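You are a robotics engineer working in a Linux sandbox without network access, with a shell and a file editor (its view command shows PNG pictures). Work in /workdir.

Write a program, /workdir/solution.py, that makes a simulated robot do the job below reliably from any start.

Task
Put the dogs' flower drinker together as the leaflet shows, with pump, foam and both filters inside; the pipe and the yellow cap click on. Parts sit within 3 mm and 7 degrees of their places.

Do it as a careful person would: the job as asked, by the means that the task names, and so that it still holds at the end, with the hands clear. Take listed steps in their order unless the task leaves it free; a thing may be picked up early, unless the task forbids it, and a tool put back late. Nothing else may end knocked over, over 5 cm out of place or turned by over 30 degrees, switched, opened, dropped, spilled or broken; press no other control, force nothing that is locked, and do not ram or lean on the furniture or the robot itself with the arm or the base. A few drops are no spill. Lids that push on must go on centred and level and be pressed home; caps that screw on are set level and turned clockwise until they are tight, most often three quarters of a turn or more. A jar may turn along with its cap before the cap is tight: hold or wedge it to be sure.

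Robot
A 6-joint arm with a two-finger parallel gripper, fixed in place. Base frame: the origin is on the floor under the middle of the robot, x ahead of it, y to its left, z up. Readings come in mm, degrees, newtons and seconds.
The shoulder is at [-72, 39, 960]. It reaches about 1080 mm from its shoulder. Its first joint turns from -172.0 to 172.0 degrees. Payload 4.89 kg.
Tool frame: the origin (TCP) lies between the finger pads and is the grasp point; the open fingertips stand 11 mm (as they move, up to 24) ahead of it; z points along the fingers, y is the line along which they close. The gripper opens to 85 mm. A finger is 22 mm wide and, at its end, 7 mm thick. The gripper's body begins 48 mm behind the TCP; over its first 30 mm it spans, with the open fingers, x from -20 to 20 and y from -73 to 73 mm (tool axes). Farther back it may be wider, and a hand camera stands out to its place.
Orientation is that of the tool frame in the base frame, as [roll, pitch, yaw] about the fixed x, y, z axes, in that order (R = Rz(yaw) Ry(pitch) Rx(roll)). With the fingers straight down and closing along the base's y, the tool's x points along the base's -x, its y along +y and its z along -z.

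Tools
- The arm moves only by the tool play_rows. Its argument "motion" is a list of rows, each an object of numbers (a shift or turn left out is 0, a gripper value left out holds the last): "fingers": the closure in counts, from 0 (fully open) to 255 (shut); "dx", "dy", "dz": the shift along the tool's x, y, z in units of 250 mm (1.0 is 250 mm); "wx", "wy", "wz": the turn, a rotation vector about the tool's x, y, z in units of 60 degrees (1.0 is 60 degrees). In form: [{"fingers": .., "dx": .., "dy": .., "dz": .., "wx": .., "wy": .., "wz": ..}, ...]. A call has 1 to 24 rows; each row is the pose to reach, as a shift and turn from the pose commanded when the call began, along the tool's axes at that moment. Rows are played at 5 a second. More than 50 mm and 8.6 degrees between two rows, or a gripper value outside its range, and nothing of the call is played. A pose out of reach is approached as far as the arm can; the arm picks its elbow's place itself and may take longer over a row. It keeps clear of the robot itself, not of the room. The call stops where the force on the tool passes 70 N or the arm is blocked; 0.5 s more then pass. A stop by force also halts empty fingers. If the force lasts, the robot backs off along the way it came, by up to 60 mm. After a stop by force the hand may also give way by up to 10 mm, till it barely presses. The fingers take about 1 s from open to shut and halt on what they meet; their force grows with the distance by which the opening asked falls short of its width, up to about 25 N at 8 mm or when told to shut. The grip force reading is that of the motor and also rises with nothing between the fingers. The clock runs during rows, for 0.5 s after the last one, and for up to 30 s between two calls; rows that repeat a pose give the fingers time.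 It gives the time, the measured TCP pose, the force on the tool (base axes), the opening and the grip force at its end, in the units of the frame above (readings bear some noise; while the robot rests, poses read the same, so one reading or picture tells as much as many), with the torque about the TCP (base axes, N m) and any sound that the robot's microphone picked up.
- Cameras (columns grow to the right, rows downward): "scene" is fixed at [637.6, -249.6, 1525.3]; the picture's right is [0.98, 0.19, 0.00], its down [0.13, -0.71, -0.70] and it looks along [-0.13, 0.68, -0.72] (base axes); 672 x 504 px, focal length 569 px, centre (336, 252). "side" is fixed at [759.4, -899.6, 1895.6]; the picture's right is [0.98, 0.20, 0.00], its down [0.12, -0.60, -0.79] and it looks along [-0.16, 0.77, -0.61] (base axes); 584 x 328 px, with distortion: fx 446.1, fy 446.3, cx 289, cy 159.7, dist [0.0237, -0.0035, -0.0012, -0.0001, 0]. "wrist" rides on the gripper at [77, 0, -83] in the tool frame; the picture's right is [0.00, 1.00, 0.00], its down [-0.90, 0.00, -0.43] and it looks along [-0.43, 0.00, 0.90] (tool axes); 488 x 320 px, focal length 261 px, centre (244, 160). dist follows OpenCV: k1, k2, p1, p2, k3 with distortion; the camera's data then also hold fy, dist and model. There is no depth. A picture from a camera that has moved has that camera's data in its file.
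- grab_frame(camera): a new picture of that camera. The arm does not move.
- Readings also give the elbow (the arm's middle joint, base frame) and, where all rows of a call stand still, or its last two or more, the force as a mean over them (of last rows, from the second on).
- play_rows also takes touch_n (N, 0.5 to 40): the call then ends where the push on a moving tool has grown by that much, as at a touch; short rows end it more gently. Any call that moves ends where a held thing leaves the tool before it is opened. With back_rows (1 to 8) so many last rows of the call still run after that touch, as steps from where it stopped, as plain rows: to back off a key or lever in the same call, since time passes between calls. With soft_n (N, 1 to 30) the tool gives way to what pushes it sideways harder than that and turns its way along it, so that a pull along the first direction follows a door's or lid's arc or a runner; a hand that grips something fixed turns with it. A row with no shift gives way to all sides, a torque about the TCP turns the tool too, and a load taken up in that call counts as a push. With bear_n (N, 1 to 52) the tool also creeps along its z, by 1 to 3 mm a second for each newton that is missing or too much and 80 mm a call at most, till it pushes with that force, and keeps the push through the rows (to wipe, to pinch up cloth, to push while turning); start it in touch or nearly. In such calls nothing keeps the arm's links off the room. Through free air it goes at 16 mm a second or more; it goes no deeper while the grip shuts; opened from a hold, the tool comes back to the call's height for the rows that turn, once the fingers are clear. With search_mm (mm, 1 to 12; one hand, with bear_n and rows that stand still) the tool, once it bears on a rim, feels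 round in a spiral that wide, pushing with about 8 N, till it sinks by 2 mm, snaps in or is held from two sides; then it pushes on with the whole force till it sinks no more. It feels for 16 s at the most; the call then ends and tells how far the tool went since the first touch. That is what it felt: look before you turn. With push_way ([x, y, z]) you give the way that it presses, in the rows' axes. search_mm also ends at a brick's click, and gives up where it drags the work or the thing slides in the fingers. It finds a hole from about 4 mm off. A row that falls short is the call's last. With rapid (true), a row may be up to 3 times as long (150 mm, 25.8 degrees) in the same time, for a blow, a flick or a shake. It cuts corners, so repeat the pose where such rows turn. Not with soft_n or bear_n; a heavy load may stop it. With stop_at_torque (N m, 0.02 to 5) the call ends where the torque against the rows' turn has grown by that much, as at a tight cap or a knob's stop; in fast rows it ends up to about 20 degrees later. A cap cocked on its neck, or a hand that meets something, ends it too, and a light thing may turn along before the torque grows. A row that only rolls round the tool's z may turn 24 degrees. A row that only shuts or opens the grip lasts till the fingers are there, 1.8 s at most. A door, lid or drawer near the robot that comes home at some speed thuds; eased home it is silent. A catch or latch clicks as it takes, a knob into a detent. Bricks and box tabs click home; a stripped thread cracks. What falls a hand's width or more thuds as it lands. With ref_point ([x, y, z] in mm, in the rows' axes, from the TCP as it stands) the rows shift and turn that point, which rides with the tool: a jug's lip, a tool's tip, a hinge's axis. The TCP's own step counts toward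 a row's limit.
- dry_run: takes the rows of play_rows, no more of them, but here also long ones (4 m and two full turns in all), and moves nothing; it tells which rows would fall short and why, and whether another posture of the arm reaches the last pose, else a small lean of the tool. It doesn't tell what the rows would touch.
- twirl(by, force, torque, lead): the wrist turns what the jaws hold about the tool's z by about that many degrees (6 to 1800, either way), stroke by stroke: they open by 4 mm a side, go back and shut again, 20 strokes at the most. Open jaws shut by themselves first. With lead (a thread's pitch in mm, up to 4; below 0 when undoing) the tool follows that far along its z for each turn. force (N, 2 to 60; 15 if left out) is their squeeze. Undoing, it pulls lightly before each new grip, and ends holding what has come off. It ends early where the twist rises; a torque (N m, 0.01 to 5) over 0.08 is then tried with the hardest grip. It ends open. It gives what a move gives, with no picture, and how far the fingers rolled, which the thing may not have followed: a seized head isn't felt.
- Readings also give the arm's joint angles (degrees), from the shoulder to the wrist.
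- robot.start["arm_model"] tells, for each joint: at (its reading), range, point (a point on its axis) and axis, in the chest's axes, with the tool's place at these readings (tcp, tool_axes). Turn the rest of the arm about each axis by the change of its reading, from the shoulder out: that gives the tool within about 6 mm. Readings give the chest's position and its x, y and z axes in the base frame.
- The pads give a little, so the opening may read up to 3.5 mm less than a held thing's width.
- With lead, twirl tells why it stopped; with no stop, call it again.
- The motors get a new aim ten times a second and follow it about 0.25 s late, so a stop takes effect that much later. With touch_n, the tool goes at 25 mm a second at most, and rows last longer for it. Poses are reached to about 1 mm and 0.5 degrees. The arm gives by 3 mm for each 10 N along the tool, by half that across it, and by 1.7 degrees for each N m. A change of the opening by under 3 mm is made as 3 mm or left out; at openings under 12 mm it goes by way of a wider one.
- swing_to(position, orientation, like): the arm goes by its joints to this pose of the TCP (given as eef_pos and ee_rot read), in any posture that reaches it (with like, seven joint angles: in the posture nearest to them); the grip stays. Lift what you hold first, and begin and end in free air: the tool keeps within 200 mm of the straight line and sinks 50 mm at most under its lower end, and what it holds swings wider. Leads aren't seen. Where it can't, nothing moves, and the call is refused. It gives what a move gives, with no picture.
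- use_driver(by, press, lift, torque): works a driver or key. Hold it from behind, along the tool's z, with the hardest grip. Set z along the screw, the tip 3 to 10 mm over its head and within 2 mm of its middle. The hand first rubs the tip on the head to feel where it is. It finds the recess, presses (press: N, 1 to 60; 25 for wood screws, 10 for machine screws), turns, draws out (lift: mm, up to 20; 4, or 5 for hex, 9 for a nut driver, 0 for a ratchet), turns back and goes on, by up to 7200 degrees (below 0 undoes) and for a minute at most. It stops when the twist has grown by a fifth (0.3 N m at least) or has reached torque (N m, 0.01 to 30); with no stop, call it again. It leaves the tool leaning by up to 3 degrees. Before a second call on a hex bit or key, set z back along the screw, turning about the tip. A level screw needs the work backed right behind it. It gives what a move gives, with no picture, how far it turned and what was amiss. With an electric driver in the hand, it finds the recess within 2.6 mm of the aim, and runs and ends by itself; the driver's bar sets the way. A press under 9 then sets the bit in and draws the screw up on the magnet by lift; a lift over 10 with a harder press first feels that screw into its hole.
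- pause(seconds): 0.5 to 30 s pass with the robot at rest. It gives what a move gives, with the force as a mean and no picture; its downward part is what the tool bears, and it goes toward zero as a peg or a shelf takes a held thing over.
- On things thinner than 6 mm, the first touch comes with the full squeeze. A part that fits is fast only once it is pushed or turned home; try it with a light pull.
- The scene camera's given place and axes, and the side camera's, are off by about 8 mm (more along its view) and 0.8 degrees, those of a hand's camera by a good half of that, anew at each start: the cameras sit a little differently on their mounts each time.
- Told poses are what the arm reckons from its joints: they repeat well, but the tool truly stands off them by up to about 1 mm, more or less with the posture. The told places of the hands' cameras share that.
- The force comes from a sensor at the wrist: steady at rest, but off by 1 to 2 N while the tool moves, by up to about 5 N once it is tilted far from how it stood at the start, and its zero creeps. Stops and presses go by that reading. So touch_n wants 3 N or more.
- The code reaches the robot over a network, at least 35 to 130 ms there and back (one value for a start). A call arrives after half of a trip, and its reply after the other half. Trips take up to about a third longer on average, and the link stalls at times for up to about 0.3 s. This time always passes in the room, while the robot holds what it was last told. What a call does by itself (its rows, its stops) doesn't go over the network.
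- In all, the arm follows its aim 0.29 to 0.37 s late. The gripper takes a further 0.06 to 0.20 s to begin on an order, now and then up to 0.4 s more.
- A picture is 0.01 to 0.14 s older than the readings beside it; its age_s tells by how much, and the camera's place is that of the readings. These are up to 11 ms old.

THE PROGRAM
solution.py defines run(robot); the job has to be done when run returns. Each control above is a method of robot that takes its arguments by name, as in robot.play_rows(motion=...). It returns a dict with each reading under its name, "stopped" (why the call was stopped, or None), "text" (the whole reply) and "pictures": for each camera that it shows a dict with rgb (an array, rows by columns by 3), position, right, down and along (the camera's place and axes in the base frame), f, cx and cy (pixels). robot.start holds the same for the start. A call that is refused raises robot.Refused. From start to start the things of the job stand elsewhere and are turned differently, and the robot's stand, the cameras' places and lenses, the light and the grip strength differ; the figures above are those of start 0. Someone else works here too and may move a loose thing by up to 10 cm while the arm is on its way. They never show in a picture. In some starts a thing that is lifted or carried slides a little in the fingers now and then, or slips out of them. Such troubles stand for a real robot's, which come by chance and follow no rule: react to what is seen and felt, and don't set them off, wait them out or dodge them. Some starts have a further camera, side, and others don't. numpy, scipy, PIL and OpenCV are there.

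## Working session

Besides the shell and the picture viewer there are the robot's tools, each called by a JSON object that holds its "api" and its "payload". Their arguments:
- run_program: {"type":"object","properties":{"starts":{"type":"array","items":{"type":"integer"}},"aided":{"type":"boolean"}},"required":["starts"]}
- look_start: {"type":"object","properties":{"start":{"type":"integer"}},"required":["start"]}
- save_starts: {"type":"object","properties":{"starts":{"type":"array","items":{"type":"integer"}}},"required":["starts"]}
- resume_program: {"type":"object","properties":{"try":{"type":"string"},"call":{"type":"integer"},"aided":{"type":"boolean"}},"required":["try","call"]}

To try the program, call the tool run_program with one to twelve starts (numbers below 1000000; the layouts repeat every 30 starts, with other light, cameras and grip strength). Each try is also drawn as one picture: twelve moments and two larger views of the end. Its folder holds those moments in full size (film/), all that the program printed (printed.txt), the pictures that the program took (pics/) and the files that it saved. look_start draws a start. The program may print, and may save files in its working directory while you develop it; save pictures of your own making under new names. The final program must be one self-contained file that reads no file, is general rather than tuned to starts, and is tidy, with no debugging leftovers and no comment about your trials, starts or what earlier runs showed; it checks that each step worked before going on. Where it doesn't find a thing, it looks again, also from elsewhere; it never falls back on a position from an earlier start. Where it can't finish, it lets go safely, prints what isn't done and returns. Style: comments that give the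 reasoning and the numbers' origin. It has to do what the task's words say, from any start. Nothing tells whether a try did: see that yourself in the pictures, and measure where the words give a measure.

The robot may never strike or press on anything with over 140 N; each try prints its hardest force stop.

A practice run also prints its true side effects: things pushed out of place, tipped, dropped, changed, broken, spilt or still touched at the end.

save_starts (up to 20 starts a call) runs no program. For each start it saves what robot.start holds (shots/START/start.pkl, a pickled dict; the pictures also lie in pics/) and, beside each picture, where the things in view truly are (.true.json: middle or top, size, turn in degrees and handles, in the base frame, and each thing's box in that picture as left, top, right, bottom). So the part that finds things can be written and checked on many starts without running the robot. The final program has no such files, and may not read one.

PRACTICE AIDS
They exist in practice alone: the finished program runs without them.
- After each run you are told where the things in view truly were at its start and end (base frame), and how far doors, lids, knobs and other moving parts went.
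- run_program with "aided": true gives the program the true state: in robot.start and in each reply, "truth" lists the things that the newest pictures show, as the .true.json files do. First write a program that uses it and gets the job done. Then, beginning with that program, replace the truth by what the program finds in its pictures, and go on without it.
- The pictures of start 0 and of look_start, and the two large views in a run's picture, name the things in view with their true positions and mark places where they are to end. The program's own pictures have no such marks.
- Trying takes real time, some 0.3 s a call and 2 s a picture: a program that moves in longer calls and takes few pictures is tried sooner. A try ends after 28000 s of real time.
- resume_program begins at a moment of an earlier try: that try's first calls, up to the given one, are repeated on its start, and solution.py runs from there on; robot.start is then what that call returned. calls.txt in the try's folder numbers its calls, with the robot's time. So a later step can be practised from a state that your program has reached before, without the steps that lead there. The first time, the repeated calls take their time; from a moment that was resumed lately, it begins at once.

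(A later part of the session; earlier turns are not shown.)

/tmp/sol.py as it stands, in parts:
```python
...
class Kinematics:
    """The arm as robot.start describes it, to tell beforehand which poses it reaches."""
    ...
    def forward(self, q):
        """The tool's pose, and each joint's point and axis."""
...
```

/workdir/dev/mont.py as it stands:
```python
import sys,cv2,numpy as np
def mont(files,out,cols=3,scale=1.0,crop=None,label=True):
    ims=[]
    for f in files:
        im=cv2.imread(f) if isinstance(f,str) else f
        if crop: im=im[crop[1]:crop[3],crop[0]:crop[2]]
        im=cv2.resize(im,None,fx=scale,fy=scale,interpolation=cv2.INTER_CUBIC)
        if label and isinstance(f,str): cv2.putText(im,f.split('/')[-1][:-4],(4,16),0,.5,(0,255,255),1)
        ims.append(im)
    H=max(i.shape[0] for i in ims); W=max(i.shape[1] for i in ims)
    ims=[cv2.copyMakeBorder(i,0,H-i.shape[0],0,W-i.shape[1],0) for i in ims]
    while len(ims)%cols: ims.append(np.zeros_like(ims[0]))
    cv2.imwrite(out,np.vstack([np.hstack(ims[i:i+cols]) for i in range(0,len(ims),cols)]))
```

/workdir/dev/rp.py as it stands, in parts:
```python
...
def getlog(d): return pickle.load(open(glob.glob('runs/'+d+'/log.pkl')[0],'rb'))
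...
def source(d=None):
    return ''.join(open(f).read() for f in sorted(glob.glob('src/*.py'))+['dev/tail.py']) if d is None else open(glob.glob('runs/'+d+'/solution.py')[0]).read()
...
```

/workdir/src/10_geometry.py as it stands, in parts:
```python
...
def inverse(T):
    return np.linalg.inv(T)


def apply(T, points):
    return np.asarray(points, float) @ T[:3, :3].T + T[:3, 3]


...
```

{"api": "run_program", "payload": {"starts": [29,2], "aided": true}}

```text
start 29: the program ran to its end; ended at 158 s after 87 calls; force stops 0; side effects: none; picture: runs/010_start29/film.png
truly, at the start (base frame, mm): drinker basin middle [537.0, 262.0, 771.0], turned 151.0 degrees; drinker pump middle [254.0, 470.0, 764.0], turned 101.0 degrees; filter foam middle [303.0, 373.0, 759.0], turned 144.0 degrees; filter pan middle [386.0, 534.0, 760.0], turned 158.0 degrees; charcoal filter middle [653.0, 123.0, 751.0], turned 37.0 degrees; charcoal filter middle [690.0, 74.0, 751.0], turned -50.0 degrees; drinking deck middle [818.0, 128.0, 755.0], turned -49.0 degrees; daisy ring middle [736.0, -53.0, 751.0], turned 14.0 degrees; riser pipe middle [392.0, 378.0, 753.0], turned -23.0 degrees; spout cap middle [743.0, 51.0, 752.0], turned 140.0 degrees; drinker leaflet middle [786.0, 520.0, 873.0], turned -44.0 degrees; drinker parts tray middle [368.0, 476.0, 748.0], turned -41.0 degrees
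truly, at the end (base frame, mm): drinker basin middle [537.0, 262.0, 771.0], turned 151.0 degrees; drinker pump middle [254.0, 470.0, 764.0], turned 101.0 degrees; filter foam middle [303.0, 373.0, 759.0], turned 144.0 degrees; filter pan middle [386.0, 534.0, 760.0], turned 158.0 degrees; charcoal filter middle [653.0, 123.0, 751.0], turned 37.0 degrees; charcoal filter middle [690.0, 74.0, 751.0], turned -50.0 degrees; drinking deck middle [818.0, 128.0, 755.0], turned -49.0 degrees; daisy ring middle [736.0, -53.0, 751.0], turned 14.0 degrees; riser pipe middle [391.0, 375.0, 752.0], turned -106.0 degrees; spout cap middle [743.0, 51.0, 752.0], turned 140.0 degrees; drinker parts tray middle [368.0, 476.0, 748.0], turned -41.0 degrees
[17] survey pan m1.00 s1.00 c0.97 v1.00 at [386.8 534.2 761.8] err [0.8 0.2 1.8] tilt 0/0
[17] survey deck m0.98 s0.98 c1.00 v0.80 at [820.6 128.2 755.4] err [2.6 0.2 0.4] tilt 0/1
[17] survey pump m0.99 s0.99 c1.00 v1.00 at [253.8 470.6 758.3] err [-0.2  0.6 -5.7] tilt 0/0
[17] survey daisy m1.00 s1.00 c1.00 v1.00 at [738.3 -52.9 749.4] err [ 2.3  0.1 -1.6] tilt 0/0
[17] survey foam m0.96 s0.96 c0.93 v1.00 at [303.1 372.9 759.1] err [ 0.1 -0.1  0.1] tilt 0/0
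[17] survey pipe m0.85 s0.85 c0.94 v1.00 at [392.9 377.  752.8] err [ 0.9 -1.  -0.2] tilt 93/93
[17] survey filter m0.94 s0.94 c0.91 v0.82 at [655.6 123.9 749.2] err [ 2.6  0.9 -1.8] tilt 0/0
[17] survey filter m0.59 s0.75 c1.00 v0.39 at [628.1 191.2 750.7] err [-24.9  68.2  -0.3] tilt 0/0
[17] survey cap m0.81 s0.81 c1.00 v1.00 at [744.6  51.3 751.1] err [ 1.6  0.3 -0.9] tilt 0/0
[17] tray  m0.89 s0.89 c0.94 v0.52
[17] tray  m0.91 s0.91 c0.99 v0.96
table 739.7688783088827 [ 0.7 -1.6 -9.9  0.7  0.3  0.2]
TOUCH table expected 739.77  touch 739.40 (1.1 N) 739.40 (3.5 N) w 0.0
TOUCH rim expected 801.77  touch 801.60 (0.5 N) 801.60 (3.3 N) w 0.0
TOUCH floor expected 747.76  touch 747.60 (1.3 N) 747.60 (3.7 N) w 0.0
[34] examine pan m0.98 s0.98 c0.83 v0.94 at [387.  534.5 762.3] err [1.  0.5 2.3] tilt 0/0
TOUCH pan origin 745.28 expected 764.52  touch 763.80 (0.8 N) 763.80 (3.2 N) w 0.0
[43] examine pump m0.99 s0.99 c0.99 v1.00 at [254.7 470.7 760. ] err [ 0.7  0.7 -4. ] tilt 0/1
TOUCH pump origin 743.84 expected 773.64  touch 773.50 (1.0 N) 773.40 (3.4 N) w 0.0
[52] examine filter m0.98 s0.98 c0.98 v1.00 at [654.3 123.2 750.2] err [ 1.3  0.2 -0.8] tilt 0/0
TOUCH filter origin 743.82 expected 757.82  touch 757.50 (1.0 N) 757.50 (3.5 N) w 0.0
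[61] examine deck m0.97 s0.97 c1.00 v0.98 at [819.4 127.7 757. ] err [ 1.4 -0.3  2. ] tilt 0/0
TOUCH deck origin 745.93 expected 748.25  touch 747.80 (0.7 N) 747.80 (2.9 N) w 0.0
[70] examine cap m0.87 s0.87 c1.00 v1.00 at [743.9  51.8 750.7] err [ 0.9  0.8 -1.3] tilt 0/2
TOUCH cap origin 743.40 expected 758.89  touch 760.50 (1.5 N) 760.40 (5.3 N) w 0.0
TOUCH tray floor expected 743.91  touch 743.50 (0.7 N) 743.50 (3.4 N) w 0.0
TOUCH tray rim expected 751.91  touch 751.60 (1.2 N) 751.50 (3.6 N) w 0.0
cpu 17 calls 87

start 2: the program ran to its end; ended at 118 s after 63 calls; force stops 0; side effects: none; picture: runs/010_start2/film.png
truly, at the start (base frame, mm): drinker basin middle [629.0, 411.0, 771.0], turned -60.0 degrees; drinker pump middle [319.0, 566.0, 764.0], turned 135.0 degrees; filter foam middle [379.0, 507.0, 759.0], turned 33.0 degrees; filter pan middle [471.0, 662.0, 760.0], turned -42.0 degrees; charcoal filter middle [724.0, 253.0, 751.0], turned -24.0 degrees; charcoal filter middle [757.0, 178.0, 751.0], turned 50.0 degrees; drinking deck middle [893.0, 262.0, 755.0], turned -48.0 degrees; daisy ring middle [854.0, 126.0, 751.0], turned -48.0 degrees; riser pipe middle [442.0, 469.0, 753.0], turned -151.0 degrees; spout cap middle [677.0, 205.0, 752.0], turned -166.0 degrees; drinker parts tray middle [430.0, 618.0, 748.0], turned -42.0 degrees
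truly, at the end (base frame, mm): drinker basin middle [629.0, 411.0, 771.0], turned -60.0 degrees; drinker pump middle [319.0, 566.0, 764.0], turned 135.0 degrees; filter foam middle [379.0, 507.0, 759.0], turned 33.0 degrees; filter pan middle [471.0, 662.0, 760.0], turned -42.0 degrees; charcoal filter middle [724.0, 253.0, 751.0], turned -24.0 degrees; charcoal filter middle [757.0, 178.0, 751.0], turned 50.0 degrees; drinking deck middle [893.0, 262.0, 755.0], turned -48.0 degrees; daisy ring middle [854.0, 126.0, 751.0], turned -48.0 degrees; riser pipe middle [444.0, 466.0, 752.0], turned -68.0 degrees; spout cap middle [677.0, 205.0, 752.0], turned -166.0 degrees; drinker parts tray middle [837.0, 212.0, 746.0], turned -48.0 degrees
[17] survey pan m1.00 s1.00 c1.00 v1.00 at [470.6 659.9 762.2] err [-0.4 -2.1  2.2] tilt 0/0
[17] survey deck m0.78 s0.78 c1.00 v1.00 at [892.9 260.4 756.4] err [-0.1 -1.6  1.4] tilt 0/0
[17] survey pump m0.96 s0.96 c0.77 v1.00 at [318.5 563.  757.4] err [-0.5 -3.  -6.6] tilt 0/1
[17] survey daisy m1.00 s1.00 c1.00 v1.00 at [854.8 124.3 749.2] err [ 0.8 -1.7 -1.8] tilt 0/0
[17] survey foam m1.00 s1.00 c0.75 v1.00 at [378.6 503.9 760.6] err [-0.4 -3.1  1.6] tilt 0/0
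[17] survey pipe m0.69 s0.69 c0.88 v1.00 at [441.9 465.9 753. ] err [-0.1 -3.1 -0. ] tilt 93/93
[17] survey filter m0.97 s0.97 c1.00 v1.00 at [724.7 251.5 748.1] err [ 0.7 -1.5 -2.9] tilt 0/0
[17] survey filter m0.95 s0.95 c1.00 v1.00 at [757.9 175.7 748.7] err [ 0.9 -2.3 -2.3] tilt 0/0
[17] survey cap m0.62 s0.62 c1.00 v1.00 at [677.9 203.  751.5] err [ 0.9 -2.  -0.5] tilt 0/0
[17] tray  m0.79 s0.79 c1.00 v0.99
[17] tray  m0.75 s0.75 c1.00 v1.00
table 739.5974838282203 [-2.7  0.8 -0.4  0.4 -0.2 -0.1]
TOUCH table expected 739.60  touch 739.20 (0.5 N) 739.20 (2.7 N) w 0.0
TOUCH rim expected 801.58  touch 801.50 (1.1 N) 801.40 (4.9 N) w 0.0
TOUCH floor expected 747.59  touch 748.50 (0.9 N) 748.50 (2.6 N) w 0.0
[34] examine pan m1.00 s1.00 c0.93 v0.99 at [471.  660.9 761.8] err [ 0.  -1.1  1.8] tilt 0/0
TOUCH pan origin 744.83 expected 764.10  touch 763.40 (0.6 N) 763.40 (2.6 N) w 0.0
[43] examine pump m0.97 s0.97 c0.88 v1.00 at [318.4 564.  759.5] err [-0.6 -2.  -4.5] tilt 0/2
TOUCH pump origin 744.01 expected 773.99  touch 773.20 (0.8 N) 773.20 (3.4 N) w 0.0
[52] examine filter m0.82 s0.82 c1.00 v1.00 at [724.1 251.2 749.4] err [ 0.1 -1.8 -1.6] tilt 0/1
TOUCH filter origin 743.08 expected 757.08  touch 757.40 (0.9 N) 757.30 (3.0 N) w 0.0
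[61] examine deck m0.95 s0.95 c0.99 v1.00 at [892.9 260.6 756.9] err [-0.1 -1.4  1.9] tilt 0/0
Traceback (most recent call last):
  File "solution.py", line 1165, in run
    try: _run(_R)
         ~~~~^^^^
  File "solution.py", line 1119, in run
    touch(part.shape.name + ' origin %.2f' % s.T[2, 3], apply(part.T, p), az)
    ~~~~~^^^^^^^^^^^^^^^^^^^^^^^^^^^^^^^^^^^^^^^^^^^^^^^^^^^^^^^^^^^^^^^^^^^^
  File "solution.py", line 1106, in touch
    arm.travel(raised(G, 40), bench.obstacles(), opening=0.0)
    ~~~~~~~~~~^^^^^^^^^^^^^^^^^^^^^^^^^^^^^^^^^^^^^^^^^^^^^^^
  File "solution.py", line 718, in travel
    raise Failed("there is no free way")
<run_path>.Failed: there is no free way
cpu 16 calls 63
```

```bash
cd /workdir; export OMP_NUM_THREADS=1; cat > /tmp/a.py <<'E'
import sys; sys.path[:0]=['dev']
from rp import *
exec(source())
L=getlog('009_start29'); k=Kinematics(L[0][2]); T,P,A=k.forward(k.home)
print(apply(inverse(T),P),A@T[:3,:3],k.limits,k.home)
E
python3 /tmp/a.py; ls runs/009_start29/film
```

```text
[[ 473.6 -330.3  120.8]
 [ 524.1 -201.9  120.7]
 [ 407.6 -297.1 -297.8]
 [  46.5 -154.9 -242. ]
 [  93.1  -36.7 -242. ]
 [  -0.    -0.  -142.1]] [[-0.  -0.  -1. ]
 [ 0.4  0.9 -0. ]
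 [ 0.4  0.9 -0. ]
 [-0.4 -0.9  0. ]
 [ 0.9 -0.4 -0. ]
 [ 0.  -0.   1. ]] [[-170.  170.]
 [ -95.  112.]
 [   2.  164.]
 [ -66.  273.]
 [-170.  170.]
 [-175.  175.]] [21.6  9.9 88.2 98.2 90.  21.5]
00_0s.png
01_9s.png
02_25s.png
03_56s.png
04_68s.png
05_80s.png
06_96s.png
07_108s.png
08_122s.png
09_139s.png
10_156s.png
11_172s.png
```

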